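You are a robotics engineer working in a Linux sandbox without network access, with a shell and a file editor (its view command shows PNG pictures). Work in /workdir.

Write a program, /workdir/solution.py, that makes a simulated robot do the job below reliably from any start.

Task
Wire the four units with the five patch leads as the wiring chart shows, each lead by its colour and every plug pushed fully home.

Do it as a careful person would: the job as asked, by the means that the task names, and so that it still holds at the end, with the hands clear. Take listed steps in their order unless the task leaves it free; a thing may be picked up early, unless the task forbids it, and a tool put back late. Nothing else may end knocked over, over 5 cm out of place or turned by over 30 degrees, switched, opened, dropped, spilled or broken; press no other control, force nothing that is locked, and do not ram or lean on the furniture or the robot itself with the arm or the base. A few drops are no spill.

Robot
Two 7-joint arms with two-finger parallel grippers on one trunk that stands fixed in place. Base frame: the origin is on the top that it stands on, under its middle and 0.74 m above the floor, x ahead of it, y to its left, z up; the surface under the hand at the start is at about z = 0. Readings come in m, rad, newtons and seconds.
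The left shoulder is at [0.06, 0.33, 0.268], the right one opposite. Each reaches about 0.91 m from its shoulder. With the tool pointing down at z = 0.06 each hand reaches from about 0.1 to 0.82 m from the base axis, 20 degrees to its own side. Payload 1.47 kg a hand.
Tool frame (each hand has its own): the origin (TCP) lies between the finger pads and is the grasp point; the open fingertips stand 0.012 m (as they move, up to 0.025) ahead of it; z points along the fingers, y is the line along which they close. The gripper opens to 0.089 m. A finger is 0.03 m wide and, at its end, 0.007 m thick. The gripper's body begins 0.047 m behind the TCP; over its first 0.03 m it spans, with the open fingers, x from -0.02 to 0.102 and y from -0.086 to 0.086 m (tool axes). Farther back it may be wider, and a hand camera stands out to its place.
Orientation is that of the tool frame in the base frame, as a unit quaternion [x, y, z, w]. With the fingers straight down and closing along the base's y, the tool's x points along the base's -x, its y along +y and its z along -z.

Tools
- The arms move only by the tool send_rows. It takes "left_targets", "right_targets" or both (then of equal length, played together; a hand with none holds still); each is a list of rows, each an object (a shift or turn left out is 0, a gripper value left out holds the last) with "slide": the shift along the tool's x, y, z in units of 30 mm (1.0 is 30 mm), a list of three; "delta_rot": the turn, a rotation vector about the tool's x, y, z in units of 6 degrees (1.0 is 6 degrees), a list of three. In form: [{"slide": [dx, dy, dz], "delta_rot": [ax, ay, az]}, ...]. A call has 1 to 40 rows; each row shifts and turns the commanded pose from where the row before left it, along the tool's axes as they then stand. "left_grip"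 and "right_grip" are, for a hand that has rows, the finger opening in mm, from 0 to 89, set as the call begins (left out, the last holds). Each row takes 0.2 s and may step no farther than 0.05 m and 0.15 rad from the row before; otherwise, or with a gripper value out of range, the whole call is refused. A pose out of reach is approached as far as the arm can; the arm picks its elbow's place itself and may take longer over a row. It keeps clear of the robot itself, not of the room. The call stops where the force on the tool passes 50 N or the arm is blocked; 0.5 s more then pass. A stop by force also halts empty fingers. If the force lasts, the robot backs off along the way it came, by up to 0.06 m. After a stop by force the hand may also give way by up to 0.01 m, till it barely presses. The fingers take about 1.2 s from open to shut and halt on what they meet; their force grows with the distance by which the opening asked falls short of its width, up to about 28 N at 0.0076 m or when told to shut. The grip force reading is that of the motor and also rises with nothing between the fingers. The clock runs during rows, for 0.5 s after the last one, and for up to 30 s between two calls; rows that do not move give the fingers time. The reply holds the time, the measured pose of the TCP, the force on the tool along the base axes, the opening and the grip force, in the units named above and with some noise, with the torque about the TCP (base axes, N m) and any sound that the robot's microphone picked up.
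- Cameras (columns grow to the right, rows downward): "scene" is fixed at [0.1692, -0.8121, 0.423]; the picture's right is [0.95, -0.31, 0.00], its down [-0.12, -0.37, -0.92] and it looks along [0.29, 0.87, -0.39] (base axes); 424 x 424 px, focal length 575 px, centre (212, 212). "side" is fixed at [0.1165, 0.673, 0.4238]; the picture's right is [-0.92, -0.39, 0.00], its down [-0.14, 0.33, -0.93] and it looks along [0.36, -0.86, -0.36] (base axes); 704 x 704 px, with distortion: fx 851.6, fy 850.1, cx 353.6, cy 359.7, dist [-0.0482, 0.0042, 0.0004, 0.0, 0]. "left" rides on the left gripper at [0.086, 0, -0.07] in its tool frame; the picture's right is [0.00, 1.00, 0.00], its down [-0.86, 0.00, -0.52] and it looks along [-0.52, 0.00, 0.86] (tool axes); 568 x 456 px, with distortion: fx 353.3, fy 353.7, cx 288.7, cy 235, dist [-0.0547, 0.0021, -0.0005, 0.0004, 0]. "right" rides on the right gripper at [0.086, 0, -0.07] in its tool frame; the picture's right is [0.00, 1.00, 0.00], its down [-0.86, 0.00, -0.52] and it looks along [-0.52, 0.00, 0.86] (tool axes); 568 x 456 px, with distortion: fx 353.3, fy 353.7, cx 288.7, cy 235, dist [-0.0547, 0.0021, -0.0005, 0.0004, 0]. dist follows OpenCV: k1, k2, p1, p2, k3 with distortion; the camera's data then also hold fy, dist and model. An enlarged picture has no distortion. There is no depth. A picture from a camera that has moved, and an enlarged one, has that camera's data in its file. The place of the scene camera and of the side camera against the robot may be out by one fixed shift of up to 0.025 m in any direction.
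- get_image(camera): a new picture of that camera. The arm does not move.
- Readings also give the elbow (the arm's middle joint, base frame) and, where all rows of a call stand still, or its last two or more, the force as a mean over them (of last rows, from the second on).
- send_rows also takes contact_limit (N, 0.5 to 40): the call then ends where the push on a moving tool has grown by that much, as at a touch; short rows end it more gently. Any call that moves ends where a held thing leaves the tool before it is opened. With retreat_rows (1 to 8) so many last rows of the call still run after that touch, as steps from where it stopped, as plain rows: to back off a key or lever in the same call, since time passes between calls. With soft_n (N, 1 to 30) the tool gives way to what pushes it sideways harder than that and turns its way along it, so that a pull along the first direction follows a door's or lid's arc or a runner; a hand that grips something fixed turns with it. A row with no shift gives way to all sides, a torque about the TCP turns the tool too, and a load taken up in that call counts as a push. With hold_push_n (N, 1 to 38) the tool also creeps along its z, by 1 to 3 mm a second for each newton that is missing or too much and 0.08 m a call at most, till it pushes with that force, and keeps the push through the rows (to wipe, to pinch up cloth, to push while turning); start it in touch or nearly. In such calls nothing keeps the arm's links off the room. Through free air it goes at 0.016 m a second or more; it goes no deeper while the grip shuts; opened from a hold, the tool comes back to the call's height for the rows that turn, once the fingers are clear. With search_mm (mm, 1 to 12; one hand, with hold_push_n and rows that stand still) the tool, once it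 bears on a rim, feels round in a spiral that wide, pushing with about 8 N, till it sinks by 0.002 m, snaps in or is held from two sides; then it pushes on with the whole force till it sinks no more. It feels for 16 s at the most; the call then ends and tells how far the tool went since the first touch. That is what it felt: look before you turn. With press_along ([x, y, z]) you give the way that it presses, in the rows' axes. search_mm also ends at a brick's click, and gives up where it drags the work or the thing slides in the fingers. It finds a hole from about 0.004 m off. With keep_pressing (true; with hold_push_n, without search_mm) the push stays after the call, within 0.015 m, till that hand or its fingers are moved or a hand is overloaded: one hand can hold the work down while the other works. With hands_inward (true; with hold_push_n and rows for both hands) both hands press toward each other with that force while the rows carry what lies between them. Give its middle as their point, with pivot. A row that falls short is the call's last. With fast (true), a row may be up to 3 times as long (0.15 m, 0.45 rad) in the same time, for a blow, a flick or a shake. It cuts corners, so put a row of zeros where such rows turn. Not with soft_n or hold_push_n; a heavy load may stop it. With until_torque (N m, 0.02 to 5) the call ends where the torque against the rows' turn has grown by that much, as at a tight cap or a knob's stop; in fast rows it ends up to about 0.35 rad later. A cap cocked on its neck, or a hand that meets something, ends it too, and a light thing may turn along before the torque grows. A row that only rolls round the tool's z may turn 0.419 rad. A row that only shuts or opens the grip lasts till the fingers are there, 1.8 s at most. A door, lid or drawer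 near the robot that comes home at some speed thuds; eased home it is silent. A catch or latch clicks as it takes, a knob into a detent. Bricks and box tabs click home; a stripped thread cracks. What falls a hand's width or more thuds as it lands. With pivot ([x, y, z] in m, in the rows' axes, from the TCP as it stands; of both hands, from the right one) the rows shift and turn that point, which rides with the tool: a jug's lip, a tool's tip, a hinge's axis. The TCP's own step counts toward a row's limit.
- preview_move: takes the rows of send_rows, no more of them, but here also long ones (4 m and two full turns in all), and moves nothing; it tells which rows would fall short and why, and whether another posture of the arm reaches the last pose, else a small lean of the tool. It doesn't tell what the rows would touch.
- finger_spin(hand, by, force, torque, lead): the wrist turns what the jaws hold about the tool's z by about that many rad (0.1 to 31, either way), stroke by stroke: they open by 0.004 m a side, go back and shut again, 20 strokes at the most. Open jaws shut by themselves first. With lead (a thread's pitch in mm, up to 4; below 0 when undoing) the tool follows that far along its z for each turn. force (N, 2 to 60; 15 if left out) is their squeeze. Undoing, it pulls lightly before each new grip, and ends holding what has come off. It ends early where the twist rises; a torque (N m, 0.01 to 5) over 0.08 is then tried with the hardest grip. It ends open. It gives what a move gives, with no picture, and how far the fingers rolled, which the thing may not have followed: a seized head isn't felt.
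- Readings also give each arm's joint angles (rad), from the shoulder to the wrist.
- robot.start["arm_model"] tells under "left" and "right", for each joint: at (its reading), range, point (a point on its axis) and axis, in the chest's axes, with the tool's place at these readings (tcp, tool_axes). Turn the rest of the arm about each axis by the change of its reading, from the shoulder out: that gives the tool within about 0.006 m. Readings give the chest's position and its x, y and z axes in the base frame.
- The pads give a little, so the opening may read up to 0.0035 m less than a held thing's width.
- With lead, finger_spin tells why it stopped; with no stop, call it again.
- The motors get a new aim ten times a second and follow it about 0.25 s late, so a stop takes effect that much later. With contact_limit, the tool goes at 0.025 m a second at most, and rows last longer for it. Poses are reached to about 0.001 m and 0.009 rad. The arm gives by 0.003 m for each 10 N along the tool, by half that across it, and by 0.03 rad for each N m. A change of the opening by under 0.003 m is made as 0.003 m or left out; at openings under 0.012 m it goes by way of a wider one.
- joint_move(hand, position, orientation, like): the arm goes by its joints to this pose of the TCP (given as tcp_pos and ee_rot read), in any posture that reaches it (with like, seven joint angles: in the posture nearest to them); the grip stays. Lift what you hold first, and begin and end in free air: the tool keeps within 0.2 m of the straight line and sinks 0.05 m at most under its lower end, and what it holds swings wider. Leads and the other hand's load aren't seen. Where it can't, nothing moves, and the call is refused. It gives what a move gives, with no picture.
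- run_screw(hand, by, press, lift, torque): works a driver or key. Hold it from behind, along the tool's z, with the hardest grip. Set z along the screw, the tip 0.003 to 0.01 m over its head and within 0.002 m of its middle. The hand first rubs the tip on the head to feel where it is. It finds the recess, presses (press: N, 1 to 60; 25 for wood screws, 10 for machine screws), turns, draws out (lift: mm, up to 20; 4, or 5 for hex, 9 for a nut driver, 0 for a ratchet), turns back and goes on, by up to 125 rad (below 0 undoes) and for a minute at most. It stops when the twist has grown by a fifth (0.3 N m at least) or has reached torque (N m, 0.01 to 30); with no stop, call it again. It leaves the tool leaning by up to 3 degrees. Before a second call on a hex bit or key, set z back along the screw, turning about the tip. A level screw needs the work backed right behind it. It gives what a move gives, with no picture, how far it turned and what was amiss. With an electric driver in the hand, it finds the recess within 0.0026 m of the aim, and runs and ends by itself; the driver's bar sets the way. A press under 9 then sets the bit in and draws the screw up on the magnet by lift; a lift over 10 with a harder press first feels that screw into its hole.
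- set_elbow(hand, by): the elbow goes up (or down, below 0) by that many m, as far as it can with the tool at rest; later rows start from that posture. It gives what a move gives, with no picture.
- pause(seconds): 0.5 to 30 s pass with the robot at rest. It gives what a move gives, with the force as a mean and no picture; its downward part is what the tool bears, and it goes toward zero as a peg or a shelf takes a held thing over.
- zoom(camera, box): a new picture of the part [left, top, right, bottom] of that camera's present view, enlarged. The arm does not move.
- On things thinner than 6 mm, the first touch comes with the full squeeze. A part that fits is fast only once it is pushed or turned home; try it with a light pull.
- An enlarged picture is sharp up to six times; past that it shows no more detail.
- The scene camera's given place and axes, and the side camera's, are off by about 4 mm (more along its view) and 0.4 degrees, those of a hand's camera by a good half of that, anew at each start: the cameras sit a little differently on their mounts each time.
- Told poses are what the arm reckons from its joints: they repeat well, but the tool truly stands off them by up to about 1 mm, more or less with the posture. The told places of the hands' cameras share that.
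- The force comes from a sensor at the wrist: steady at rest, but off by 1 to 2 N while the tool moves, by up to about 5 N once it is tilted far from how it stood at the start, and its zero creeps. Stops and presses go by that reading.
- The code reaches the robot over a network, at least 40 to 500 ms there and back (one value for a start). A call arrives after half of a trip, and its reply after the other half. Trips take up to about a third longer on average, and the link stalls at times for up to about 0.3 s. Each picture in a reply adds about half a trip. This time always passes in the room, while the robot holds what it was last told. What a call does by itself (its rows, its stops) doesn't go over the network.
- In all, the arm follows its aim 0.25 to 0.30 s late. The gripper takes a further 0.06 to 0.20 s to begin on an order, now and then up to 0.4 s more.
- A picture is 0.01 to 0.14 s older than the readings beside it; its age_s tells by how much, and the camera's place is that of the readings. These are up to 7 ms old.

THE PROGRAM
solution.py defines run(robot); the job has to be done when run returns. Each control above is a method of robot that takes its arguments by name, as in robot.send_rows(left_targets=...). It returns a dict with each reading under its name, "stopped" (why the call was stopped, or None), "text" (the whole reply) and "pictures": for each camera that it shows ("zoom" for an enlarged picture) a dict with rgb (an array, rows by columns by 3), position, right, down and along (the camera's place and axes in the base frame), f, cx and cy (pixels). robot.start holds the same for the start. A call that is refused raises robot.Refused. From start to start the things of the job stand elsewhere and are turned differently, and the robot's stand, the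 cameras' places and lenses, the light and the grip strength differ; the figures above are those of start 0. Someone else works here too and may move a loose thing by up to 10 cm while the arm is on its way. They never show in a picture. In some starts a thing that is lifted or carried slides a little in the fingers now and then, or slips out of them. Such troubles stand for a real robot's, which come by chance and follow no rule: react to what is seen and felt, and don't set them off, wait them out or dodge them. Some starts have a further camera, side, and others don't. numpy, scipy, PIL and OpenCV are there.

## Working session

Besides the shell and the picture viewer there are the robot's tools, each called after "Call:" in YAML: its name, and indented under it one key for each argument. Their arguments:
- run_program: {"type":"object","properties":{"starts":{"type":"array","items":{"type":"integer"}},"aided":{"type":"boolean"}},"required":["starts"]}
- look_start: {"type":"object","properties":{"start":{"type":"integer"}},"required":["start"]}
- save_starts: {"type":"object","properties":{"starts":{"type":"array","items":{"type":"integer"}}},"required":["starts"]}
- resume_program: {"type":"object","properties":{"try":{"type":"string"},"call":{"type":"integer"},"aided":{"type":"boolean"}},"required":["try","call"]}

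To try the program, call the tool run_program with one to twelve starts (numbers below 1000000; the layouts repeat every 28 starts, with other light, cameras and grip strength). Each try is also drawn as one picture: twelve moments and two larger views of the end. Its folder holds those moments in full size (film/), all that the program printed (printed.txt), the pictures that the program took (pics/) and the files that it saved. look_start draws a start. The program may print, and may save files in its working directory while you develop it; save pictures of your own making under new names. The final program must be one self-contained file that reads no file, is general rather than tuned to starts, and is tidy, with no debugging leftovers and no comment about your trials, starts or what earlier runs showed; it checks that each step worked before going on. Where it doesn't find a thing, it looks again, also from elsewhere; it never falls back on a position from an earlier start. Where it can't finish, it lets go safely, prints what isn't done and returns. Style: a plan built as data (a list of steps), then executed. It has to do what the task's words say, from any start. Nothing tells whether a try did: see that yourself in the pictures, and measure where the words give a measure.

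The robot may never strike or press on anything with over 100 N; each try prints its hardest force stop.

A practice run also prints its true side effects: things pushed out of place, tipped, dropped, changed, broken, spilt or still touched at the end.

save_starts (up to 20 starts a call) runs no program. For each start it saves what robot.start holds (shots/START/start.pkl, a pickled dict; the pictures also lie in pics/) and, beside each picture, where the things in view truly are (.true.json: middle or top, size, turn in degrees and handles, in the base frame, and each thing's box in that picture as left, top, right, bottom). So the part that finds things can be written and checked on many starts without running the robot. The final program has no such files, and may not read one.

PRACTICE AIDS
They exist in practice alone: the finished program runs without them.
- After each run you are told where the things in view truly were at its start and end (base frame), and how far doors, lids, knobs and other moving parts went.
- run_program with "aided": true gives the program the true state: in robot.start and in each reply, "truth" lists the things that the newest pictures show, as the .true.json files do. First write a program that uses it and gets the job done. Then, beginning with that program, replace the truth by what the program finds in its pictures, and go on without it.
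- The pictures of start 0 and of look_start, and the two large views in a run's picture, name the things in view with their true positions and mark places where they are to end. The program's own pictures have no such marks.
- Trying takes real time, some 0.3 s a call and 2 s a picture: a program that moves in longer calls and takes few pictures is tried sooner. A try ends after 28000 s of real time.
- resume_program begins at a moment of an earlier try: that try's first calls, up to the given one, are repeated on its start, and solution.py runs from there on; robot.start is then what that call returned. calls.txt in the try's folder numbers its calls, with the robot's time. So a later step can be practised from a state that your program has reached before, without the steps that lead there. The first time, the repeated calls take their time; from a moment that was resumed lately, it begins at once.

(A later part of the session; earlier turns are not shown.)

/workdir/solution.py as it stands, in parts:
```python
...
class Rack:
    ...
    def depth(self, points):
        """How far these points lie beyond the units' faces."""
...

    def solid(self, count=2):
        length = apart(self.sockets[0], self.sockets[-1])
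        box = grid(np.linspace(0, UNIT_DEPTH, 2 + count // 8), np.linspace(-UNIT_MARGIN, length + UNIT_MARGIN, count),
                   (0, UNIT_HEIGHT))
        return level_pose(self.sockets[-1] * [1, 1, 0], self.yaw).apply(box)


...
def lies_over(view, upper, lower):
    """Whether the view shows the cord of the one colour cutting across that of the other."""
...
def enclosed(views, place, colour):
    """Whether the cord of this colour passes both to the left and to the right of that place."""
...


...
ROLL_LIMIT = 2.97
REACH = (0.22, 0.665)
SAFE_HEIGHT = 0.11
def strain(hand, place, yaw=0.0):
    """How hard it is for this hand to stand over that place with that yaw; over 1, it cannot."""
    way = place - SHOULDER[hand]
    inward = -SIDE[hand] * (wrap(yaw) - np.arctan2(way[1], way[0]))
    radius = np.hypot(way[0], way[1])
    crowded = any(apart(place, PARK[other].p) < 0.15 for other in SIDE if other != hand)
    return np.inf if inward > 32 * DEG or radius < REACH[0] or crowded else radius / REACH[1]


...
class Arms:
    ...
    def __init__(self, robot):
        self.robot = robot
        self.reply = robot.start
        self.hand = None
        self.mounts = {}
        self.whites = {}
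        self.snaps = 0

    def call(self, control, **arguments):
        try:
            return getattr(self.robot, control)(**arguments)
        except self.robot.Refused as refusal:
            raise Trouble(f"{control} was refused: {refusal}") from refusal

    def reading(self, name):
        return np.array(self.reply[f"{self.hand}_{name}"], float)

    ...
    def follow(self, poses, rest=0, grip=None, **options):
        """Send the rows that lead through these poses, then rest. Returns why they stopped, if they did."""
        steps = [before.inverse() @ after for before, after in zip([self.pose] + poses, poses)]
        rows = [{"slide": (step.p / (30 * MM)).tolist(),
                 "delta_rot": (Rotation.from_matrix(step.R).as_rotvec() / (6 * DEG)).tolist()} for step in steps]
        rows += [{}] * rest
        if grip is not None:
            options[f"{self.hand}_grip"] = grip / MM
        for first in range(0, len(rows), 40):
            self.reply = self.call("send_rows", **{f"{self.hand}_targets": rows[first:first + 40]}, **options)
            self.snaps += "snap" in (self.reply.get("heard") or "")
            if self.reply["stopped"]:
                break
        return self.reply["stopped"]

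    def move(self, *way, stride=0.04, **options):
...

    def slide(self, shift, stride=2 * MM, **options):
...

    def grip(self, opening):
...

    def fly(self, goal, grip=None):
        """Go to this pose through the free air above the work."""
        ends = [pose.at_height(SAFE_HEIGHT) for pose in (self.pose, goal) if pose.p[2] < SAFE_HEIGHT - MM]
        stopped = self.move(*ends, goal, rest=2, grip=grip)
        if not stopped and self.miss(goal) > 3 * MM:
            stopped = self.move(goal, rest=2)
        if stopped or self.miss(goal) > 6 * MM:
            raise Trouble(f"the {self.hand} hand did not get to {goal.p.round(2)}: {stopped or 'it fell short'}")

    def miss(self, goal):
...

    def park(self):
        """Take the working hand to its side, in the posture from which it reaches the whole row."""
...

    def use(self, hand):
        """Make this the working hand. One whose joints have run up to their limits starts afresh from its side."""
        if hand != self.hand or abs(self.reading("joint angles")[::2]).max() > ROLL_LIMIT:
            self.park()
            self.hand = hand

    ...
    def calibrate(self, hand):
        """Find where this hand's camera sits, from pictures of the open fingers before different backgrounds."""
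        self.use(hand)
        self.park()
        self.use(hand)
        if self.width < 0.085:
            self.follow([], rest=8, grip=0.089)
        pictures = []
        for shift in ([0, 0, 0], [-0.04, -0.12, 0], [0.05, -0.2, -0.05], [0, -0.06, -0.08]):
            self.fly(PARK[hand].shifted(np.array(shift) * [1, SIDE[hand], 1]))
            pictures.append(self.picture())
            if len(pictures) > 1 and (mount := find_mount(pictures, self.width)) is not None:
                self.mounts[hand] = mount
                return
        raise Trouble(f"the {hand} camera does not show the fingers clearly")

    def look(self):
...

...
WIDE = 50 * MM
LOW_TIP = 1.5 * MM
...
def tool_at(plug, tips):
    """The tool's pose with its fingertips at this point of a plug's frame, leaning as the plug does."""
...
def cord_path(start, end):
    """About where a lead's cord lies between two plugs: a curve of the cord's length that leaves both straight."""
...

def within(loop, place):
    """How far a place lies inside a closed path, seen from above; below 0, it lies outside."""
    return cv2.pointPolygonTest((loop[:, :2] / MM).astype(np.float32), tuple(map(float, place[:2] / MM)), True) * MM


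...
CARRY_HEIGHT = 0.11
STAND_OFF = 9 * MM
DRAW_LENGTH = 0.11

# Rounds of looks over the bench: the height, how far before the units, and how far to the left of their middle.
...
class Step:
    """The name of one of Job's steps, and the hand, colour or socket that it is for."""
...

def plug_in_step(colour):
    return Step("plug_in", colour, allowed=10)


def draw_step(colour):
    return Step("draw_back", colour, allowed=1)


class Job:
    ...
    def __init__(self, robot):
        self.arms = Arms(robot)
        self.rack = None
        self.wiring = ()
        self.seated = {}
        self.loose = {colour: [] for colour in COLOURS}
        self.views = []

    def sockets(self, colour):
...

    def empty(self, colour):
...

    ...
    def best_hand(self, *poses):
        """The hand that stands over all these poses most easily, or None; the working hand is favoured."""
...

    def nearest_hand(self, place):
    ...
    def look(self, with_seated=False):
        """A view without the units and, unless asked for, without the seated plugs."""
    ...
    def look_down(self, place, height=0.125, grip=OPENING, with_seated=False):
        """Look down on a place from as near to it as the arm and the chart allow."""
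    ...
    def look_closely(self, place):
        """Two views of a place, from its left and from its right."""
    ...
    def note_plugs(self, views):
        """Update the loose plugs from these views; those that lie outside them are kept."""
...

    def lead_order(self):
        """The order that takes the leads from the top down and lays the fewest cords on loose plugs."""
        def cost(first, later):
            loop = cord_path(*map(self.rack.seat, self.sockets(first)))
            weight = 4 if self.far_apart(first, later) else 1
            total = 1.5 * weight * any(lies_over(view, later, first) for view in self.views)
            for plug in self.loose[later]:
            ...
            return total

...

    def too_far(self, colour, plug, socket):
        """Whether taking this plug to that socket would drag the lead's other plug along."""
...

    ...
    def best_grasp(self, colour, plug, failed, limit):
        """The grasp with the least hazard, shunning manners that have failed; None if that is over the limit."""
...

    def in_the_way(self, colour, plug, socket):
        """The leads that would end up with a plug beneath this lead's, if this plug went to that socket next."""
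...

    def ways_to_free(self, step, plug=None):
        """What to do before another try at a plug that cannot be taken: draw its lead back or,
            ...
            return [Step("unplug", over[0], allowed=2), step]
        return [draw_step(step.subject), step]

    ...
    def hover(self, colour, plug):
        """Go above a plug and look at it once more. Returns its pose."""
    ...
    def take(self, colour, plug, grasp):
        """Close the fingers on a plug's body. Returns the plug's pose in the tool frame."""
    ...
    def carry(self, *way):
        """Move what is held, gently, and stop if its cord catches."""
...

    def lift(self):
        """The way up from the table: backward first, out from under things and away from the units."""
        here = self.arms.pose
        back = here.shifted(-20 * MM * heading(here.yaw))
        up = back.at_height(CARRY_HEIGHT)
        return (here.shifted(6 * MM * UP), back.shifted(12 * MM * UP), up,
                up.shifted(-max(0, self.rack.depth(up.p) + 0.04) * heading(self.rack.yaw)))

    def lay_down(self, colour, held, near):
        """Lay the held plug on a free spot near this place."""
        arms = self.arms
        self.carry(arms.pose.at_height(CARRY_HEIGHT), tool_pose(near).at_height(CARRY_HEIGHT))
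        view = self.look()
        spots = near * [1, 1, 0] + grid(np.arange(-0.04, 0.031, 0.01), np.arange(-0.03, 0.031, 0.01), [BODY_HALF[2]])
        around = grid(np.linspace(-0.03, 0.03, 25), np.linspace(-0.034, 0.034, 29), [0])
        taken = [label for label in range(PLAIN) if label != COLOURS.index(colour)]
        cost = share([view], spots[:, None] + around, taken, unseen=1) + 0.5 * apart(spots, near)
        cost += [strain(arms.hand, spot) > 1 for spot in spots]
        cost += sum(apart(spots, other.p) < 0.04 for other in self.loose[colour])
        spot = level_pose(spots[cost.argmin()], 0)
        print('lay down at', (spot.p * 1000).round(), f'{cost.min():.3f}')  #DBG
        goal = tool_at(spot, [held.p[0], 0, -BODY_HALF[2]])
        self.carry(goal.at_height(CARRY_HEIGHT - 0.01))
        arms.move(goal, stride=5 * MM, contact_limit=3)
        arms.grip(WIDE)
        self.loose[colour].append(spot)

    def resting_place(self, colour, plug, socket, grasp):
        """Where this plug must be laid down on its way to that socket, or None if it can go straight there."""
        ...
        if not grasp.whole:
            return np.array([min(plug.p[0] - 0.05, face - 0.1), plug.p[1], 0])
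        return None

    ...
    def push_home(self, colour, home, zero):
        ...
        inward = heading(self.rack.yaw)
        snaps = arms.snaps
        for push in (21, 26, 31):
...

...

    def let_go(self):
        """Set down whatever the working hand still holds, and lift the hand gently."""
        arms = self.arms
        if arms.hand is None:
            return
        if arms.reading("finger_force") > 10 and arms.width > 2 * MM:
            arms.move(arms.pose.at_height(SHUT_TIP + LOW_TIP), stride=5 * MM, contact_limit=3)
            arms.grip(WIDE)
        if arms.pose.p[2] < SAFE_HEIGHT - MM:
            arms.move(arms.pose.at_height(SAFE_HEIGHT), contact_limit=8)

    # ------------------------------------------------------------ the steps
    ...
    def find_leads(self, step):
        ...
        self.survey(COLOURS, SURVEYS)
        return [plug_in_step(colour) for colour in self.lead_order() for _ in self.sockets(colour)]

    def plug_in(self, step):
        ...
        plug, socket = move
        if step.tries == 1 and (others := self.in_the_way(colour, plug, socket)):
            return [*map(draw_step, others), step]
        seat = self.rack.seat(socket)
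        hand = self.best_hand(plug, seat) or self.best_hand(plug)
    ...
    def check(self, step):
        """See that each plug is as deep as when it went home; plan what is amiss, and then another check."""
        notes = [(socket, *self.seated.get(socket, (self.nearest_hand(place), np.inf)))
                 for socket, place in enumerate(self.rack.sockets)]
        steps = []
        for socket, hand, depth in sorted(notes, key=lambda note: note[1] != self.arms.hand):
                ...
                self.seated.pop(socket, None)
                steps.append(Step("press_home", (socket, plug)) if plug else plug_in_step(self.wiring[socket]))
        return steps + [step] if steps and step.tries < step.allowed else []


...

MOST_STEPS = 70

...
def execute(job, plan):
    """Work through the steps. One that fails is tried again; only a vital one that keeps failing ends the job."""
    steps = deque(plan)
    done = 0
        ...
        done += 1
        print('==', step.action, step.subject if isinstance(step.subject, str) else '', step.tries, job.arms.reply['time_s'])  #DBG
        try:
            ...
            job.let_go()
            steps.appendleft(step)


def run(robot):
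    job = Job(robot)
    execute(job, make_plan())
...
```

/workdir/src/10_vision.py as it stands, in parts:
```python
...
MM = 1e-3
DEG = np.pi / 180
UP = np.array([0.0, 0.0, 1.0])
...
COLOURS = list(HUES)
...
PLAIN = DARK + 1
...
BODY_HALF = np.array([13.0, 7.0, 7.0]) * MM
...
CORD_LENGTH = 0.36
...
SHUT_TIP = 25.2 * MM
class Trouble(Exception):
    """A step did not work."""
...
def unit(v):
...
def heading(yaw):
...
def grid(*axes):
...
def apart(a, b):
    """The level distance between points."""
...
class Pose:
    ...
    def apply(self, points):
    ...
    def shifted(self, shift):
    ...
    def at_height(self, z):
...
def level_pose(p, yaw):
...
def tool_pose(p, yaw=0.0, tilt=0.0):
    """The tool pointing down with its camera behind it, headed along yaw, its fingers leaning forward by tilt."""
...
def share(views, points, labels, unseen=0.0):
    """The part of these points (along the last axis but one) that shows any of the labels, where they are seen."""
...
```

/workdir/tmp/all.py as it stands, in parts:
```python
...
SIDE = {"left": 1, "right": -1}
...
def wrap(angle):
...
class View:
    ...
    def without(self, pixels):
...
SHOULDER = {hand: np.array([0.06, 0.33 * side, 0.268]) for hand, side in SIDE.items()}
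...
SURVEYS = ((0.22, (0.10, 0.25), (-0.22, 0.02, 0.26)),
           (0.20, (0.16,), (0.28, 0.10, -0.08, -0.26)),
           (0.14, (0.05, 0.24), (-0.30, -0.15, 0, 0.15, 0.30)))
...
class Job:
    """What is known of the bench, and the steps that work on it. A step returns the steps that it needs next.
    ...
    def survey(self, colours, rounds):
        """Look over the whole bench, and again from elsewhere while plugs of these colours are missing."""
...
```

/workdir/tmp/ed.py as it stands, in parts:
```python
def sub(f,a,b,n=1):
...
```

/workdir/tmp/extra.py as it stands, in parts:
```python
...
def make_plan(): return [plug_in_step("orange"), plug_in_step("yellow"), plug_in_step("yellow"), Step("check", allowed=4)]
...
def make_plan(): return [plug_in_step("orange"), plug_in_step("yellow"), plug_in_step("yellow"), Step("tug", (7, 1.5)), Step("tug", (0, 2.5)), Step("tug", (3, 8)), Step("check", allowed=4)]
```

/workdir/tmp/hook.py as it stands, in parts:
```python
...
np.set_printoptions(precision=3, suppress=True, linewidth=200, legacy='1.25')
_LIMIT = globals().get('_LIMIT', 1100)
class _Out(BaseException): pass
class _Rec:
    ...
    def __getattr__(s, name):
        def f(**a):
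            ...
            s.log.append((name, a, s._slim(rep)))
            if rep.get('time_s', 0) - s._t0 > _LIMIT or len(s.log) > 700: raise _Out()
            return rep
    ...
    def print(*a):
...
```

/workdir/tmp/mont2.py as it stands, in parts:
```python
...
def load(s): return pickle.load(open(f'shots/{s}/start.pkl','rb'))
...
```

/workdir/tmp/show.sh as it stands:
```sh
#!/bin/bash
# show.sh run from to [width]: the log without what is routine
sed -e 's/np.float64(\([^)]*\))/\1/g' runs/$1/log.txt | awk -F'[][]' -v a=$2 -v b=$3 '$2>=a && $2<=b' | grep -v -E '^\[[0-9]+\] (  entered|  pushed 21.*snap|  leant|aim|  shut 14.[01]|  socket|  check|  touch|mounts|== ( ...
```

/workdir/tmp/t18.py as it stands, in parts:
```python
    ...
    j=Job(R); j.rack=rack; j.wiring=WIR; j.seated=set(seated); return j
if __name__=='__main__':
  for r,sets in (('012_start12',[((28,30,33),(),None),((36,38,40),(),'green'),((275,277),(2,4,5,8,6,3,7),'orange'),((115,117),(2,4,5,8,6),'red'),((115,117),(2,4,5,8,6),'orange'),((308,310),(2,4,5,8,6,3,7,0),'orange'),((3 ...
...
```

```bash
cd /workdir && tmp/show.sh 018_start15 196 465 130 | grep -v -E '== |out of reach|shut'| awk '!s[$2 $3 $4 $5]++' | cut -c1-130; python3 - <<'E'
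exec(open('/workdir/tmp/dev.py').read())
for r,ii in(('018_start13',(188,)),('018_start15',(207,396,434))):
    L=pickle.load(open(f'/workdir/runs/{r}/rec.pkl','rb'))
    for i in ii:
        n,a,rep=L[i]; h='left' if 'left_targets' in a else 'right'
        P=Pose(np.array(rep[h+'_tcp_pos']),Rotation.from_quat(rep[h+'_ee_rot']).as_matrix())
        print(r,i,h,P.p,round(P.yaw/DEG),round(P.tilt/DEG),np.array(rep[h+'_joint angles']),rep[h+'_elbow'])
print([j['range'] for j in L[0][2]['arm_model']['left']['joints']] if 'joints' in L[0][2]['arm_model']['left'] else L[0][2]['arm_model']['left'])
E
sed -n 148,262p src/10_vision.py
```

```text
[205] loose y(403 196 7 -16)(420 260 5 -14) g(273 -115 5 -77)
[207] plug_in: the left hand did not get to [ 0.27 -0.12  0.08]: it fell short
[229] draw green [257. -53.   2.] [279. -53.   2.] [-110.    0.    0.] right
[234]   drawn [-110.4   -0.9   -0.3] [-0.2 -0.4  0.3]
[245] take green [ 131.9 -105.     5.8] -132 pitch -1 again [-0.1 -0.4 -0. ] 0.87
[266] loose y(404 197 5 -15)(421 260 5 -14)
[268] take yellow [403.6 196.8   5.3] -15 pitch 2 again [0.  0.1 0. ] 1.00
[268]   grasp [6.0, 22.0, 1.5] entry [0, 0] sweep 0.30 plain 0.40
[275] lay down at [230. -50.   7.] 0.000
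[283] loose y(315 170 7 28)(230 -50 7 -0)
[287] loose y(315 169 5 30)(233 -50 7 -37)
[289] take yellow [314.8 169.3   5.4] 30 pitch 1 again [ 0.8 -0.3  0. ] 1.00
[289]   grasp [4.0, 17.5, 5.0] entry [0, 0]  0.25 plain 0.73
[296] lay down at [338.  11.   7.] 0.005
[299] plug_in: the yellow plug has shifted too far in the fingers
[305] loose y(248 -43 6 -90)(353 -23 7 -34)
[307] take yellow [248.  -43.3   6.2] -90 pitch 6 again [-0.5  0.1 -0. ] 1.00
[327] loose 
[337] loose y(451 -22 7 98)
[342] loose y(449 -19 10 -73)
[344] take yellow [449.4 -18.6   9.9] -73 pitch -4 again [ 0.4 -0.7  0. ] 0.66
[347] draw yellow [345. -28.   2.] [367. -24.   2.] [-110.   -0.    0.] left
[352]   drawn [-53.5  -0.7   0.3] [ 1.5 -0.5  0.2]
[366] loose y(301 390 7 -66)
[374] draw yellow [292. -46.   2.] [314. -46.   2.] [-110.   -0.    0.] right
[379]   drawn [-18.5  -0.3   0.5] [ 1.5 -2.1  0.8]
[390] loose y(302 27 6 86)
[394] loose y(301 26 8 86)
[396] plug_in: the right hand did not get to [0.3  0.03 0.08]: it fell short
[401] loose y(301 26 7 86)
[418] draw yellow [247. -92.   2.] [281. -88.   2.] [-110.    0.    0.] right
[423]   drawn [-74.3  -0.9   0.2] [ 0.4 -0.5  0.4]
[428] loose y(339 -2 7 46)
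[455] loose y(339 -3 7 47)
[457] draw yellow [ 235. -115.    2.] [ 257. -115.    2.] [-110.    0.    0.] right
[462]   drawn [-48.5  -0.2   0.3] [-0.1 -0.5  0.7]
018_start13 188 left [ 0.26 -0.16  0.11] -62 -4 [-1.88 -0.39  3.05  1.86  0.03  0.96 -3.06] [0.113, 0.1789, 0.5188]
018_start15 207 left [ 0.28 -0.13  0.11] -60 -3 [-1.92 -0.31  3.05  1.98  0.02  0.91 -3.06] [0.1121, 0.2009, 0.5312]
018_start15 396 right [0.31 0.05 0.12] 51 -6 [-2.07 -0.18  3.05  2.14  0.03  0.93 -3.06] [0.1139, -0.2401, 0.547]
018_start15 434 right [ 0.34 -0.01  0.11] 45 -1 [-2.16 -0.05  3.02  2.35 -0.    0.75 -3.06] [0.1031, -0.2769, 0.5581]
{'at': [0.65415, -0.25412, -0.00942, 1.92248, -0.00227, 1.47201, -2.49512], 'range': [[-3.05433, 3.05433], [-2.02458, 2.05949], [-3.05433, 3.05433], [-0.05236, 3.15905], [-3.05433, 3.05433], [-1.65806, 3.10669], [-3.05433, 3.05433]], 'point': [[0.06, 0.33, 0.0], [0.06, 0.33, 0.0], [0.0016, 0.3748, 0.2836], [0.0422, 0.3443, 0.2968], [0.3207, 0.1349, 0.3406], [0.3207, 0.1349, 0.3406], [0.3815, 0.0891, 0.2437]], 'axis': [[0.0, 0.0, -1.0], [0.6084, 0.7936, 0.0], [0.1995, -0.1529, -0.9679], [0.6012, 0.7991, -0.0024], [-0.7952, 0.5985, 0.0974], [0.6013, 0.799, -0.0001], [-0.0009, 0.0009, 1.0]], 'slides': [False, False, False, False, False, False, False], 'tcp': [0.3816, 0.089, 0.0939], 'tool_axes': [[-1.0, -0.0013, -0.0009], [-0.0013, 1.0, -0.0009], [0.0009, -0.0009, -1.0]]}

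# ---------------------------------------------------------------- pictures

def table_colour(rgb):
    pixels = rgb.reshape(-1, 3)[::7].astype(np.float32)
    high, low = pixels.max(1), pixels.min(1)
    pale = (high - low < 0.36 * high) & (high > 0.5 * np.percentile(high, 95))
    return np.median(pixels[pale] if pale.any() else pixels, axis=0) + 1e-3


def sample(image, pixels):
    if image.ndim == 3:
        return np.stack([sample(image[..., channel], pixels) for channel in range(3)], -1)
    return map_coordinates(image, [pixels[..., 1], pixels[..., 0]], order=1, mode="nearest")


def disc(radius):
    return cv2.getStructuringElement(cv2.MORPH_ELLIPSE, (2 * radius + 1,) * 2)


class View:
    """A picture from a hand's camera, balanced on the table's colour, with a label for each pixel."""

    def __init__(self, picture, tcp, mount, white=None):
        u, _, vt = np.linalg.svd(np.array([picture[axis] for axis in ("right", "down", "along")], float))
        self.R = u @ vt
        self.tool = Pose(np.array(tcp, float), self.R.T @ CAMERA_AXES)
        self.p = self.tool.apply(mount)
        self.f = np.array([picture["f"], picture.get("fy", picture["f"])], float)
        self.centre = np.array([picture["cx"], picture["cy"]], float)
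        self.dist = np.array(picture.get("dist", np.zeros(5)), float)
        self.white = table_colour(picture["rgb"]) if white is None else white
        self.rgb = cv2.GaussianBlur((picture["rgb"] / self.white).astype(np.float32), (0, 0), 0.6)
        hue, saturation, self.value = cv2.split(cv2.cvtColor(self.rgb, cv2.COLOR_RGB2HSV))
        self.paleness = self.rgb.min(2)
        hue = (hue + 60) % 360 - 60
        vivid = (saturation > 0.42) & (self.value * saturation > 0.17)
        self.labels = np.where(self.value < 0.42, DARK, PLAIN).astype(np.int8)
        for index, (low, high) in enumerate(HUES.values()):
            self.labels[vivid & (hue > low) & (hue < high)] = index

    def project(self, points):
        local = (np.asarray(points) - self.p) @ self.R.T
        xy = np.clip(local[..., :2] / np.maximum(local[..., 2:], 1e-3), -1.5, 1.5)
        x, y = xy[..., 0], xy[..., 1]
        k1, k2, p1, p2, k3 = self.dist
        r2 = x * x + y * y
        radial = 1 + r2 * (k1 + r2 * (k2 + r2 * k3))
        bent = np.stack([x * radial + 2 * p1 * x * y + p2 * (r2 + 2 * x * x),
                         y * radial + p1 * (r2 + 2 * y * y) + 2 * p2 * x * y], -1)
        return bent * self.f + self.centre

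    def back_project(self, pixels, z):
        """The points at this height that these pixels show."""
        matrix = np.array([[self.f[0], 0, self.centre[0]], [0, self.f[1], self.centre[1]], [0, 0, 1]])
        xy = cv2.undistortPoints(np.asarray(pixels, float).reshape(-1, 1, 2), matrix, self.dist)[:, 0]
        rays = np.c_[xy, np.ones(len(xy))] @ self.R
        return self.p + rays * (z - self.p[2]) / np.minimum(rays[:, 2:], -1e-3)

    def scale(self, point):
        """Pixels per metre at that point."""
        return self.f[0] / max((point - self.p) @ self.R[2], 0.01)

    def label_of(self, pixels):
        u, v = np.rint(pixels[..., 0]).astype(int), np.rint(pixels[..., 1]).astype(int)
        height, width = self.labels.shape
        inside = (u >= 0) & (u < width) & (v >= 0) & (v < height)
        return np.where(inside, self.labels[np.clip(v, 0, height - 1), np.clip(u, 0, width - 1)], HIDDEN)

    def label_at(self, points):
        return self.label_of(self.project(points))

    def mask(self, colour):
        """The pixels of this colour, without the thin fringes where two other colours meet."""
        return cv2.morphologyEx((self.labels == COLOURS.index(colour)).astype(np.uint8), cv2.MORPH_OPEN, disc(1))

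    def without(self, pixels):
        view = copy.copy(self)
        view.labels = np.where(pixels, HIDDEN, self.labels).astype(np.int8)
        return view

    def only(self, colour):
        """This view without what the other leads cover."""
        others = cv2.dilate(sum(self.mask(other) for other in COLOURS if other != colour), disc(1))
        return self.without((others > 0) & (self.labels != COLOURS.index(colour)))

    def hull(self, points):
        return cv2.convexHull(self.project(points).astype(np.float32))

    def covered(self, points):
        """The pixels that the convex solid with these corners covers."""
        corners = np.rint(self.hull(points)).astype(np.int32)
        return cv2.fillConvexPoly(np.zeros(self.labels.shape, np.uint8), corners, 1) > 0

    def hide(self, points):
        self.labels[self.covered(points)] = HIDDEN

    def hide_fingers(self, opening):
        tip = SHUT_TIP if opening < 0.06 else OPEN_TIP + 2 * MM
        across = (-FINGER_HALF - MM, FINGER_HALF + MM)
        for side in (-1, 1):
            pad = grid(across, side * (opening / 2 + np.array([-MM, 15 * MM])), (tip + MM, tip - 42 * MM))
            link = grid(across, side * (opening / 2 + np.array([0, 55 * MM])), [tip - 70 * MM])
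            self.hide(self.tool.apply(pad))
            self.hide(self.tool.apply(np.vstack([pad[1::2], link])))


def share(views, points, labels, unseen=0.0):
    """The part of these points (along the last axis but one) that shows any of the labels, where they are seen."""
    found = np.array([view.label_at(points) for view in views])
    seen = (found != HIDDEN).sum((0, -1))
    return np.where(seen > points.shape[-2] / 2, np.isin(found, labels).sum((0, -1)) / np.maximum(seen, 1), unseen)


def find_mount(pictures, opening):
```

```bash
cd /workdir && cat > tmp/t23.py <<'E'
exec(open('/workdir/tmp/dev.py').read())
rows=[]
for r in sorted(glob.glob('/workdir/runs/01[2458]_*')):
    if not os.path.exists(r+'/rec.pkl'): continue
    L=pickle.load(open(r+'/rec.pkl','rb'))
    for i,(n,a,rep) in enumerate(L):
        if n!='send_rows' or isinstance(rep,str): continue
        h='left' if 'left_targets' in a else 'right'
        P=Pose(np.array(rep[h+'_tcp_pos']),Rotation.from_quat(rep[h+'_ee_rot']).as_matrix())
        if abs(P.p[2]-0.085)>0.002: continue
        way=P.p-SHOULDER[h]; inw=-SIDE[h]*(wrap(P.yaw)-np.arctan2(way[1],way[0]))/DEG
        j=np.array(rep[h+'_joint angles'])
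        rows.append((inw,np.hypot(*way[:2]),*j,SIDE[h]))
R=np.array(rows); R=R[np.argsort(-R[:,0])]
print(len(R)); print(R[:22].round(2)); print(R[-6:].round(2))
E
python3 tmp/t23.py
```

```text
480
[[31.59  0.52 -0.37  1.01  1.38  1.92 -1.08  1.23 -3.01  1.  ]
 [30.71  0.4  -0.84  0.75  1.57  2.42 -0.96  1.   -2.98  1.  ]
 [30.27  0.4  -1.41  1.28  1.67  2.36 -1.3   1.44 -2.79  1.  ]
 [29.92  0.34 -1.68  1.08  1.75  2.6  -1.16  1.24 -2.82 -1.  ]
 [29.91  0.33 -1.76  0.95  1.77  2.63 -1.09  1.12 -2.87 -1.  ]
 [28.9   0.4  -0.56  0.87  1.59  2.4  -1.04  1.08 -2.9   1.  ]
 [28.85  0.37 -0.57  1.16  1.69  2.48 -1.23  1.32 -2.78 -1.  ]
 [27.3   0.41 -1.3   0.83  1.55  2.37 -1.01  1.05 -2.9   1.  ]
 [25.94  0.29 -2.12  0.79  1.96  2.8  -0.93  0.97 -2.91 -1.  ]
 [24.97  0.3  -1.27  0.71  1.96  2.77 -0.87  0.92 -2.93 -1.  ]
 [23.47  0.39 -0.83  1.06  1.65  2.42 -1.16  1.24 -2.73 -1.  ]
 [22.26  0.41 -0.6   1.23  1.65  2.34 -1.27  1.39 -2.67 -1.  ]
 [22.07  0.43 -0.58  1.11  1.59  2.28 -1.2   1.29 -2.71 -1.  ]
 [21.54  0.38 -1.37  0.91  1.64  2.46 -1.07  1.11 -2.75  1.  ]
 [19.85  0.41 -0.58  1.09  1.62  2.35 -1.19  1.27 -2.67 -1.  ]
 [18.72  0.42 -0.6   1.1   1.59  2.29 -1.19  1.28 -2.66 -1.  ]
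 [18.29  0.53  0.03  0.82  1.18  1.9  -0.88  1.07 -2.89 -1.  ]
 [18.05  0.46 -0.45  1.01  1.49  2.15 -1.12  1.22 -2.71 -1.  ]
 [17.47  0.43 -0.59  0.86  1.51  2.3  -1.03  1.08 -2.72 -1.  ]
 [17.4   0.53 -0.02  0.82  1.19  1.91 -0.88  1.07 -2.88 -1.  ]
 [17.37  0.33 -1.62  1.2   1.76  2.62 -1.22  1.34 -2.57 -1.  ]
 [17.11  0.44 -0.64  0.99  1.54  2.26 -1.12  1.19 -2.67 -1.  ]]
[[-177.51    0.29   -1.4     0.4     2.59    2.85   -0.35    0.67    0.21   -1.  ]
 [-177.77    0.31   -1.59    0.34    2.58    2.8    -0.3     0.65    0.18   -1.  ]
 [-203.85    0.24   -1.45    0.67    2.6     3.01   -0.47    0.79    0.75   -1.  ]
 [-217.42    0.5    -0.91   -0.71    1.92    2.06    0.83    0.98    0.09    1.  ]
 [-228.62    0.33   -1.01    0.42    2.05    2.7    -0.57    0.73    1.27    1.  ]
 [-242.26    0.32   -1.08    0.29    2.57    2.76   -0.26    0.64    1.28   -1.  ]]
```

```bash
cd /workdir && cp -r src tmp/src_v3 && cat tmp/ed.py && python3 - <<'E'
exec(open('/workdir/tmp/ed.py').read())
# ---- arms
sub(A,'''    return np.inf if inward > 32 * DEG or radius < REACH[0] or crowded else radius / REACH[1]
''','''    if inward > 32 * DEG or radius < REACH[0] or crowded:
        return np.inf
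    return max(radius / REACH[1], 0.99 * (inward > -8 * DEG))
''')
sub(A,'''        self.snaps = 0
''','''        self.heard = Counter()
''')
sub(A,'''            self.snaps += "snap" in (self.reply.get("heard") or "")
''','')
sub(A,'''        try:
            return getattr(self.robot, control)(**arguments)
        except self.robot.Refused as refusal:
            raise Trouble(f"{control} was refused: {refusal}") from refusal
''','''        try:
            reply = getattr(self.robot, control)(**arguments)
        except self.robot.Refused as refusal:
            raise Trouble(f"{control} was refused: {refusal}") from refusal
        self.heard.update(sound for sound in ("snap", "pop") if sound in (reply.get("heard") or ""))
        return reply
''')
sub(A,'''        """Go to this pose through the free air above the work."""
        ends = [pose.at_height(SAFE_HEIGHT) for pose in (self.pose, goal) if pose.p[2] < SAFE_HEIGHT - MM]
        stopped = self.move(*ends, goal, rest=2, grip=grip)
        if not stopped and self.miss(goal) > 3 * MM:
            stopped = self.move(goal, rest=2)
        if stopped or self.miss(goal) > 6 * MM:
            raise Trouble(f"the {self.hand} hand did not get to {goal.p.round(2)}: {stopped or 'it fell short'}")
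''','''        """Go to this pose through the free air above the work; if the arm falls short, again from its side."""
        for afresh in (False, True):
            self.use(self.hand, afresh)
            ends = [pose.at_height(SAFE_HEIGHT) for pose in (self.pose, goal) if pose.p[2] < SAFE_HEIGHT - MM]
            stopped = self.move(*ends, goal, rest=2, grip=grip)
            if not stopped and self.miss(goal) > 3 * MM:
                stopped = self.move(goal, rest=2)
            if stopped:
                break
            if self.miss(goal) < 6 * MM:
                return
        raise Trouble(f"the {self.hand} hand did not get to {goal.p.round(2)}: {stopped or 'it fell short'}")
''')
sub(A,'''    def use(self, hand):
        """Make this the working hand. One whose joints have run up to their limits starts afresh from its side."""
        if hand != self.hand or abs(self.reading("joint angles")[::2]).max() > ROLL_LIMIT:
''','''    def use(self, hand, afresh=False):
        """Make this the working hand. One whose joints have run up to their limits starts afresh from its side."""
        if afresh or hand != self.hand or abs(self.reading("joint angles")[::2]).max() > ROLL_LIMIT:
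''')
sub(A,'''        self.use(hand)
        self.park()
        self.use(hand)
''','''        self.use(hand)
        self.use(hand, afresh=True)
''')
# ---- grasp file: within for many places
sub(G,'''def within(loop, place):
    """How far a place lies inside a closed path, seen from above; below 0, it lies outside."""
    return cv2.pointPolygonTest((loop[:, :2] / MM).astype(np.float32), tuple(map(float, place[:2] / MM)), True) * MM''',
'''def within(loop, places):
    """How far these places lie inside a closed path, seen from above; below 0, they lie outside."""
    outline = (loop[:, :2] / MM).astype(np.float32)
    return np.array([cv2.pointPolygonTest(outline, (x / MM, y / MM), True) for x, y, _ in places]) * MM''')
s=open(J).read()
a=s.index('    def lead_order(self):'); b=s.index('    def too_far(')
s=s[:a]+'''    def cover(self, colour, places):
        """How far these places lie inside the loop that this lead makes once it is plugged in."""
        path = cord_path(*map(self.rack.seat, self.sockets(colour)))
        inward = 0.03 * heading(self.rack.yaw)
        return within(np.vstack([path[0] + inward, path, path[-1] + inward]), places)

    def covered(self, colour, other):
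        """The loose plugs of the one lead that the other's loop would come down on."""
        return [plug for plug in self.loose[colour] if self.cover(other, [plug.p])[0] > -LOOP_MARGIN]

    def lead_order(self):
        """The order that takes the leads from the top down, and needs the least setting aside."""
        spots = self.rack.bench()
        free = {colour: self.cover(colour, spots) < -2 * LOOP_MARGIN for colour in COLOURS}
        pairs = list(itertools.permutations(COLOURS, 2))
        covered = {pair: self.covered(*pair) for pair in pairs}
        over = {pair: any(lies_over(view, *pair) for view in self.views) for pair in pairs}
        lanes = {colour: np.mean([plug.p[1] for plug in known] or [np.inf]) for colour, known in self.loose.items()}

        def cost(order):
            total = 0
            for first, later in itertools.combinations(order, 2):
                goal = self.rack.sockets[self.sockets(first), 1].mean()
                total += 2 * over[later, first] + 0.5 * (min(goal, lanes[first]) < lanes[later] < max(goal, lanes[first]))
            for index, colour in enumerate(order):
                for plug in {plug for other in order[:index] for plug in covered[colour, other]}:
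                    moment = min(k for k in range(index) if plug in covered[colour, order[k]])
                    total += 1 + 2 * any(over[other, colour] for other in order[moment:] if other != colour)
                    total += 8 * apart(spots[np.all([free[other] for other in order[:index]], axis=0)], plug.p).min()
            return total

        order = min(itertools.permutations(COLOURS), key=cost)
        print('order', ' '.join(order), f'{cost(order):.1f}', 'over', [a[0] + b[0] for a, b in pairs if over[a, b]])  #DBG
        return order

    def spot_costs(self, colour, spots, views):
        """What speaks against laying a plug of this colour on each of these spots."""
        around = grid(np.linspace(-0.03, 0.03, 16), np.linspace(-0.034, 0.034, 18), [0])
        taken = [label for label in range(PLAIN) if label != COLOURS.index(colour)]
        cost = 3 * share(views, spots[:, None] + around, taken, unseen=0.1)
        cost += [10 * (strain(self.arms.hand, spot) > 1) for spot in spots]
        for other in self.order[:self.order.index(colour)]:
            if self.empty(other):
                cost += np.clip(40 * (self.cover(other, spots) + 2 * LOOP_MARGIN), 0, 2)
        for other, known in self.loose.items():
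            for plug in known:
                cost += apart(spots, plug.p) < 0.045
                if other == colour:
                    leg = plug.apply(grid(np.arange(-0.14, 0, 0.01), [0], [0]))
                    cost += 0.3 * (apart(spots[:, None], leg).min(1) < 0.025) + (apart(spots, plug.p) > CORD_LENGTH)
        return cost

    def spot_aside(self, colour, plug, views):
        """Where to lay a plug that is in the way: near by, on its own side of the lead's other plug,
        and so that its cord does not come to lie on the leads that go first."""
        spots = self.rack.bench()
        spots = spots[apart(spots, plug.p) < 0.25]
        cost = self.spot_costs(colour, spots, views) + 2 * apart(spots, plug.p)
        for other in self.loose[colour]:
            cost += 0.5 * ((spots - other.p)[:, 1] * np.sign(plug.p[1] - other.p[1]) < 0.01)
        bend = plug.apply([-CORD_LENGTH / 2, 0, 0])
        cords = spots[:, None] + np.linspace(0, 0.8, 60)[:, None] * (bend - spots)[:, None]
        first = [COLOURS.index(other) for other in self.order[:self.order.index(colour)] if self.empty(other)]
        cost += 0.3 * (share(views, cords, first) > 0)
        print('  aside', (spots[cost.argmin()] * 1000).round(), f'{cost.min():.2f}')  #DBG
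        return spots[cost.argmin()]

'''+s[b:]
a=s.index('    def in_the_way('); b=s.index('    def ways_to_free(')
s=s[:a]+s[b:]
a=s.index('    def lift(self):'); b=s.index('    def resting_place(')
s=s[:a]+'''    def lift(self):
        """The way up from the table. It begins backward, which slackens the plug's cord; but in a seated loop
        it begins toward the loop's open end, so that the loop is not lifted onto the fingers."""
        here, inward = self.arms.pose, heading(self.rack.yaw)
        start = here.shifted(-20 * MM * heading(here.yaw))
        if any(enclosed(self.views, here.p * [1, 1, 0], other) for other in COLOURS if not self.empty(other)):
            start = here.shifted(-(self.rack.depth(here.p) + 0.08) * inward)
        up = start.at_height(CARRY_HEIGHT)
        return (here.shifted(6 * MM * UP), start.shifted(12 * MM * UP), up,
                up.shifted(-max(0, self.rack.depth(up.p) + 0.04) * inward))

    def lay_down(self, colour, held, near):
        """Lay the held plug on a free spot near this place."""
        arms = self.arms
        self.carry(arms.pose.at_height(CARRY_HEIGHT), tool_pose(near).at_height(CARRY_HEIGHT))
        spots = self.rack.bench()
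        spots = spots[apart(spots, near) < 0.04]
        cost = self.spot_costs(colour, spots, [self.look()]) + 4 * apart(spots, near)
        spot = level_pose(spots[cost.argmin()], 0)
        print('lay down at', (spot.p * 1000).round(), f'{cost.min():.3f}')  #DBG
        goal = tool_at(spot, [held.p[0], 0, -BODY_HALF[2]])
        self.carry(goal.at_height(CARRY_HEIGHT - 0.01))
        arms.move(goal, stride=5 * MM, contact_limit=3)
        arms.grip(WIDE)
        self.loose[colour].append(spot)

'''+s[b:]
open(J,'w').write(s)
sub(J,'''            return np.array([min(plug.p[0] - 0.05, face - 0.1), plug.p[1], 0])
''','''            return plug.p - 0.05 * heading(plug.yaw)
''')
sub(J,'''        spots = self.rack.bench()
        spots = spots[apart(spots, near) < 0.04]
''','''        spots = self.rack.bench()
        spots = spots[np.argsort(apart(spots, near))[:50]]
''')
sub(J,'DRAW_LENGTH = 0.11\n','CLEAR_HEIGHT = 0.22\nLOOP_MARGIN = 15 * MM\nDRAW_LENGTH = 0.11\n')
sub(J,'''def plug_in_step(colour):
    return Step("plug_in", colour, allowed=10)


def draw_step(colour):
    return Step("draw_back", colour, allowed=1)
''','''def steps_for_plug(colour):
    return [Step("clear_place", colour, allowed=4), Step("plug_in", colour, allowed=10)]
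''')
sub(J,'return [draw_step(step.subject), step]','return [Step("draw_back", step.subject, allowed=1), step]')
sub(J,'''        self.wiring = ()
''','''        self.wiring = ()
        self.order = ()
''')
sub(J,'''        return [plug_in_step(colour) for colour in self.lead_order() for _ in self.sockets(colour)]
''','''        self.order = self.lead_order()
        return [step for colour in self.order for _ in self.sockets(colour) for step in steps_for_plug(colour)]

    def clear_place(self, step):
        """Look where this lead's loop will lie, and have other leads' plugs there set aside."""
        colour = step.subject
        if not self.empty(colour) or not any(self.empty(other) for other in COLOURS if other != colour):
            return []
        middle = self.rack.sockets[self.sockets(colour)].mean(0) - 0.12 * heading(self.rack.yaw)
        self.arms.use(self.nearest_hand(middle))
        self.note_plugs([self.look_down(middle + [0, aside, 0], 0.19, 0.089) for aside in (0.05, -0.05)])
        later = [other for other in self.order[self.order.index(colour) + 1:] if self.covered(other, colour)]
        return [Step("set_aside", (later[0], colour), allowed=2), step] if later else []

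    def set_aside(self, step):
        """Move a plug of the one lead from where the other's loop will lie."""
        colour, other = step.subject
        for plug in self.covered(colour, other)[:1]:
            self.arms.use(self.best_hand(plug) or self.nearest_hand(plug.p))
            self.note_plugs([self.look_down(plug.p - [0.08, 0, 0], 0.22, 0.089), *self.look_closely(plug.p)])
            for plug in sorted(self.covered(colour, other), key=lambda each: apart(each.p, plug.p))[:1]:
                pose = self.hover(colour, plug)
                grasp = self.best_grasp(colour, pose, step.failed, 1.5)
                if grasp is None:
                    raise Trouble(f"the {colour} plug cannot be taken to set it aside")
                step.failed[grasp.manner] += 1
                held = self.take(colour, pose, grasp)
                self.loose[colour].remove(plug)
                self.carry(*self.lift())
                self.lay_down(colour, held, self.spot_aside(colour, plug, self.views))
''')
sub(J,'''        if step.tries == 1 and (others := self.in_the_way(colour, plug, socket)):
            return [*map(draw_step, others), step]
''','')
sub(J,'snaps = arms.snaps','snaps = arms.heard["snap"]')
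s=open(J).read().replace('arms.snaps','arms.heard["snap"]'); open(J,'w').write(s)
sub(J,'''        """Set down whatever the working hand still holds, and lift the hand gently."""
        arms = self.arms
        if arms.hand is None:
            return
        if arms.reading("finger_force") > 10 and arms.width > 2 * MM:
            arms.move(arms.pose.at_height(SHUT_TIP + LOW_TIP), stride=5 * MM, contact_limit=3)
            arms.grip(WIDE)
        if arms.pose.p[2] < SAFE_HEIGHT - MM:
            arms.move(arms.pose.at_height(SAFE_HEIGHT), contact_limit=8)
''','''        """Set down whatever the working hand still holds, and lift the hand gently, clear of any cord."""
        arms = self.arms
        if arms.hand is None:
            return
        if arms.reading("finger_force") > 10 and arms.width > 2 * MM:
            self.give_way()
            arms.move(arms.pose.at_height(SHUT_TIP + LOW_TIP), stride=5 * MM, contact_limit=3)
            arms.grip(WIDE)
        for _ in range(5):
            self.give_way()
            if arms.pose.p[2] > CLEAR_HEIGHT - MM or not arms.move(arms.pose.at_height(CLEAR_HEIGHT), contact_limit=3):
                return
''')
sub(J,'''    def let_go(self):
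''','''    def give_way(self):
        """Slacken a cord that pulls at the hand."""
        pull = self.arms.force * [1, 1, 0]
        if np.linalg.norm(pull) > 1.3:
            print('  give way', pull.round(1))  #DBG
            self.arms.slide(0.035 * unit(pull), stride=5 * MM, contact_limit=8)

    def let_go(self):
''')
sub(J,'''        notes = [(socket, *self.seated.get(socket, (self.nearest_hand(place), np.inf)))
                 for socket, place in enumerate(self.rack.sockets)]
''','''        sockets = range(len(self.wiring)) if step.subject is None else step.subject
        notes = [(socket, *self.seated.get(socket, (self.nearest_hand(self.rack.sockets[socket]), np.inf)))
                 for socket in sockets]
''')
sub(J,'''                steps.append(Step("press_home", (socket, plug)) if plug else plug_in_step(self.wiring[socket]))
''','''                steps += [Step("press_home", (socket, plug))] if plug else steps_for_plug(self.wiring[socket])
''')
sub(F,'''    def solid(self, count=2):
''','''    def bench(self):
        """Spots on the table before the units where a plug may be laid."""
        length = apart(self.sockets[0], self.sockets[-1])
        spots = grid(np.arange(-0.28, -0.055, 0.01), np.arange(-0.07, length + 0.06, 0.01), [BODY_HALF[2]])
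        return level_pose(self.sockets[-1] * [1, 1, 0], self.yaw).apply(spots)

    def solid(self, count=2):
''')
sub(M,'MOST_STEPS = 70','MOST_STEPS = 100')
sub(M,'''            steps.appendleft(step)

''','''            steps.appendleft(step)
        if job.arms.heard.pop("pop", 0):
            steps.appendleft(Step("check", list(job.seated)))

''')
sub(M,'''    """Work through the steps. One that fails is tried again; only a vital one that keeps failing ends the job."""''','''    """Work through the steps. One that fails is tried again; only a vital one that keeps failing ends the job.
    Where a plug is heard to come out, the seated ones are checked at once."""''')
sub(M,"step.subject if isinstance(step.subject, str) else ''","step.subject if isinstance(step.subject, str) or step.action == 'set_aside' else ''")
E
sed -i "s/_LIMIT', 1100/_LIMIT', 1500/; s/len(s.log) > 700/len(s.log) > 900/" tmp/hook.py; ./build.sh dev; python3 -m pyflakes solution.py 2>&1 | head; sed -n 55,125p src/10_vision.py; cat tmp/sum.sh
```

```text
def sub(f,a,b,n=1):
    s=open(f).read(); assert s.count(a)>=1,(f,a); assert n!=1 or s.count(a)==1,(f,a,s.count(a)); open(f,'w').write(s.replace(a,b))
V='src/10_vision.py'; F='src/20_find.py'; A='src/30_arms.py'; G='src/35_grasp.py'; J='src/40_job.py'; M='src/90_main.py'
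1618 solution.py
python3.13: No module named pyflakes
class Trouble(Exception):
    """A step did not work."""


# ---------------------------------------------------------------- geometry

def unit(v):
    return v / np.linalg.norm(v, axis=-1, keepdims=True)


def wrap(angle):
    return (angle + np.pi) % (2 * np.pi) - np.pi


def turn(axis, angle):
    return Rotation.from_euler(axis, angle).as_matrix()


def heading(yaw):
    return np.stack([np.cos(yaw), np.sin(yaw), np.zeros_like(yaw)], -1)


def grid(*axes):
    return np.stack(np.meshgrid(*axes, indexing="ij"), -1).reshape(-1, len(axes))


def apart(a, b):
    """The level distance between points."""
    return np.linalg.norm((np.asarray(a) - b)[..., :2], axis=-1)


@dataclass(eq=False)
class Pose:
    p: np.ndarray
    R: np.ndarray

    def __matmul__(self, other):
        return Pose(self.p + self.R @ other.p, self.R @ other.R)

    def inverse(self):
        return Pose(-self.R.T @ self.p, self.R.T)

    def apply(self, points):
        return np.asarray(points) @ self.R.T + self.p

    def shifted(self, shift):
        return Pose(self.p + shift, self.R)

    def at_height(self, z):
        return self.shifted((z - self.p[2]) * UP)

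    def level(self):
        return level_pose(self.p, self.yaw)

    def nudged(self, change):
        """This pose, shifted and turned along its own axes."""
        return self @ Pose(np.asarray(change[:3], float), Rotation.from_rotvec(change[3:]).as_matrix())

    @property
    def yaw(self):
        return np.arctan2(-self.R[0, 1], self.R[1, 1])

    @property
    def tilt(self):
        """Of a tool: how far its fingers lean forward."""
        return np.arctan2(self.R[:, 2] @ heading(self.yaw), -self.R[2, 2])


def level_pose(p, yaw):
    return Pose(np.array(p, float), turn("z", yaw))

#!/bin/bash
# sum.sh run-prefix: only the unusual lines
for d in runs/$1*; do echo "## $d"; grep -E '^\[[0-9]+\] (order|plug_in:|draw|draw_back:|press_home|== press|== unplug|unplug:|== check|check:|lay down|Not done|OUT|Traceback|  searched|  pushed (26|31)|find_|calibrate:|read_chart:|real)|Error' $d/log.txt | cut -c1-${2:-150}; grep -E '  check' $d/log.txt | awk '{printf "%s ", $5}'; echo; done
```

```bash
cd /workdir && cat > tmp/t24.py <<'E'
import sys,glob,pickle,time,io,contextlib
src=''.join(open(f).read() for f in sorted(glob.glob('/workdir/src/*.py'))); exec(src)
np.set_printoptions(precision=3,suppress=True,linewidth=200,legacy='1.25')
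class Replay:
    class Refused(Exception): pass
    def __init__(s,L): s.L=L; s.i=0; s.start=L[0][2]
    def __getattr__(s,name):
        def f(**a):
            s.i+=1; n,_,rep=s.L[s.i]; assert n==name,(s.i,n,name)
            rep=dict(rep)
            if rep.get('pictures'): rep['pictures']={k:dict(v,rgb=cv2.imdecode(v['rgb'],1)) for k,v in rep['pictures'].items()}
            return rep
        return f
def start_job(r):
    job=Job(Replay(pickle.load(open(r+'/rec.pkl','rb'))))
    with contextlib.redirect_stdout(io.StringIO()):
        for st in make_plan()[:4]: getattr(job,st.action)(st)
        job.survey(COLOURS,SURVEYS)
    return job
if __name__=='__main__':
  for r in sorted(g for p in sys.argv[1:] for g in glob.glob(f'/workdir/runs/{p}*')):
    job=start_job(r); print(r[-11:],end=' '); t=time.time(); job.order=job.lead_order()
    for k,c in enumerate(job.order):
        for o in job.order[k+1:]:
            for p in job.covered(o,c):
                job.arms.hand=job.best_hand(p); job.loose[o].remove(p); print('    ',o,'from',c,(p.p[:2]*1000).round(),end='')
                job.loose[o].append(level_pose(job.spot_aside(o,p,job.views),0))
        job.loose[c]=[]; job.seated.update({s:0 for s in job.sockets(c)})
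        job.views=[v.without(v.labels==COLOURS.index(c)) for v in job.views]
E
python3 tmp/t24.py 015 018 2>&1 | tail -60
```

```text
015_start14 order orange green blue red yellow 4.3 over ['or']
     red from green [415.  21.]  aside [399.  96.   7.] 0.15
     red from green [417. -45.]  aside [321. -65.   7.] 0.20
/015_start2 order orange green red yellow blue 5.7 over ['rg', 'bg']
     blue from red [ 406. -292.]  aside [ 349. -314.    7.] 0.14
015_start23 order orange red green yellow blue 1.7 over ['or']
     green from red [ 326. -189.]  aside [ 300. -173.    7.] 0.11
015_start26 order orange green blue red yellow 7.1 over ['rg']
     yellow from orange [433. 180.]  aside [309. 226.   7.] 0.26
     red from green [359. -17.]  aside [300. -64.   7.] 0.21
     red from green [340.   9.]  aside [289.  76.   7.] 0.17
018_start10 order orange green blue red yellow 11.9 over ['ry', 'or', 'oy', 'yr', 'yo', 'gb']
     yellow from orange [306. 133.]  aside [282. 196.   7.] 0.14
     red from green [367. -18.]  aside [261. -64.   7.] 0.23
018_start13 order blue red yellow orange green 2.7 over ['ro', 'rg']
     red from blue [369. -88.]  aside [349. -64.   7.] 0.10
018_start15 order orange blue red yellow green 3.0 over ['or', 'go']
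018_start22 order orange green blue red yellow 5.5 over ['rg', 'gb']
     yellow from orange [329. 128.]  aside [230. 116.   7.] 0.22
     red from green [365. -14.]  aside [249. -34.   7.] 0.23
018_start24 order orange green blue red yellow 3.4 over []
     yellow from orange [396. 178.]  aside [271. 227.   7.] 0.27
     red from green [321.  12.]  aside [291.  77.   7.] 0.14
018_start25 order orange green blue red yellow 2.0 over []
     red from green [349. -52.]  aside [330.  36.   7.] 0.18
018_start26 order red orange green yellow blue 8.4 over ['ro', 'rg']
     green from red [ 359. -180.]  aside [ 290. -134.    7.] 0.17
     blue from red [ 375. -224.]  aside [ 270. -264.    7.] 0.29
     blue from red [ 376. -291.]  aside [ 400. -313.    7.] 0.07
     yellow from orange [433. 181.]  aside [308. 226.   7.] 0.26
018_start27 order orange green red yellow blue 2.1 over []
     red from green [376.  -2.]  aside [331.  86.   7.] 0.20
/018_start6 order orange green red yellow blue 1.9 over ['gr']
     blue from red [ 358. -262.]  aside [ 290. -304.    7.] 0.16
/018_start7 order orange green blue red yellow 6.2 over ['ro', 'or']
     yellow from orange [396. 169.]  aside [352. 216.   7.] 0.13
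     red from green [306.   6.]  aside [281. -54.   7.] 0.13
     red from green [339.  63.]  aside [361.  96.   7.] 0.08
```

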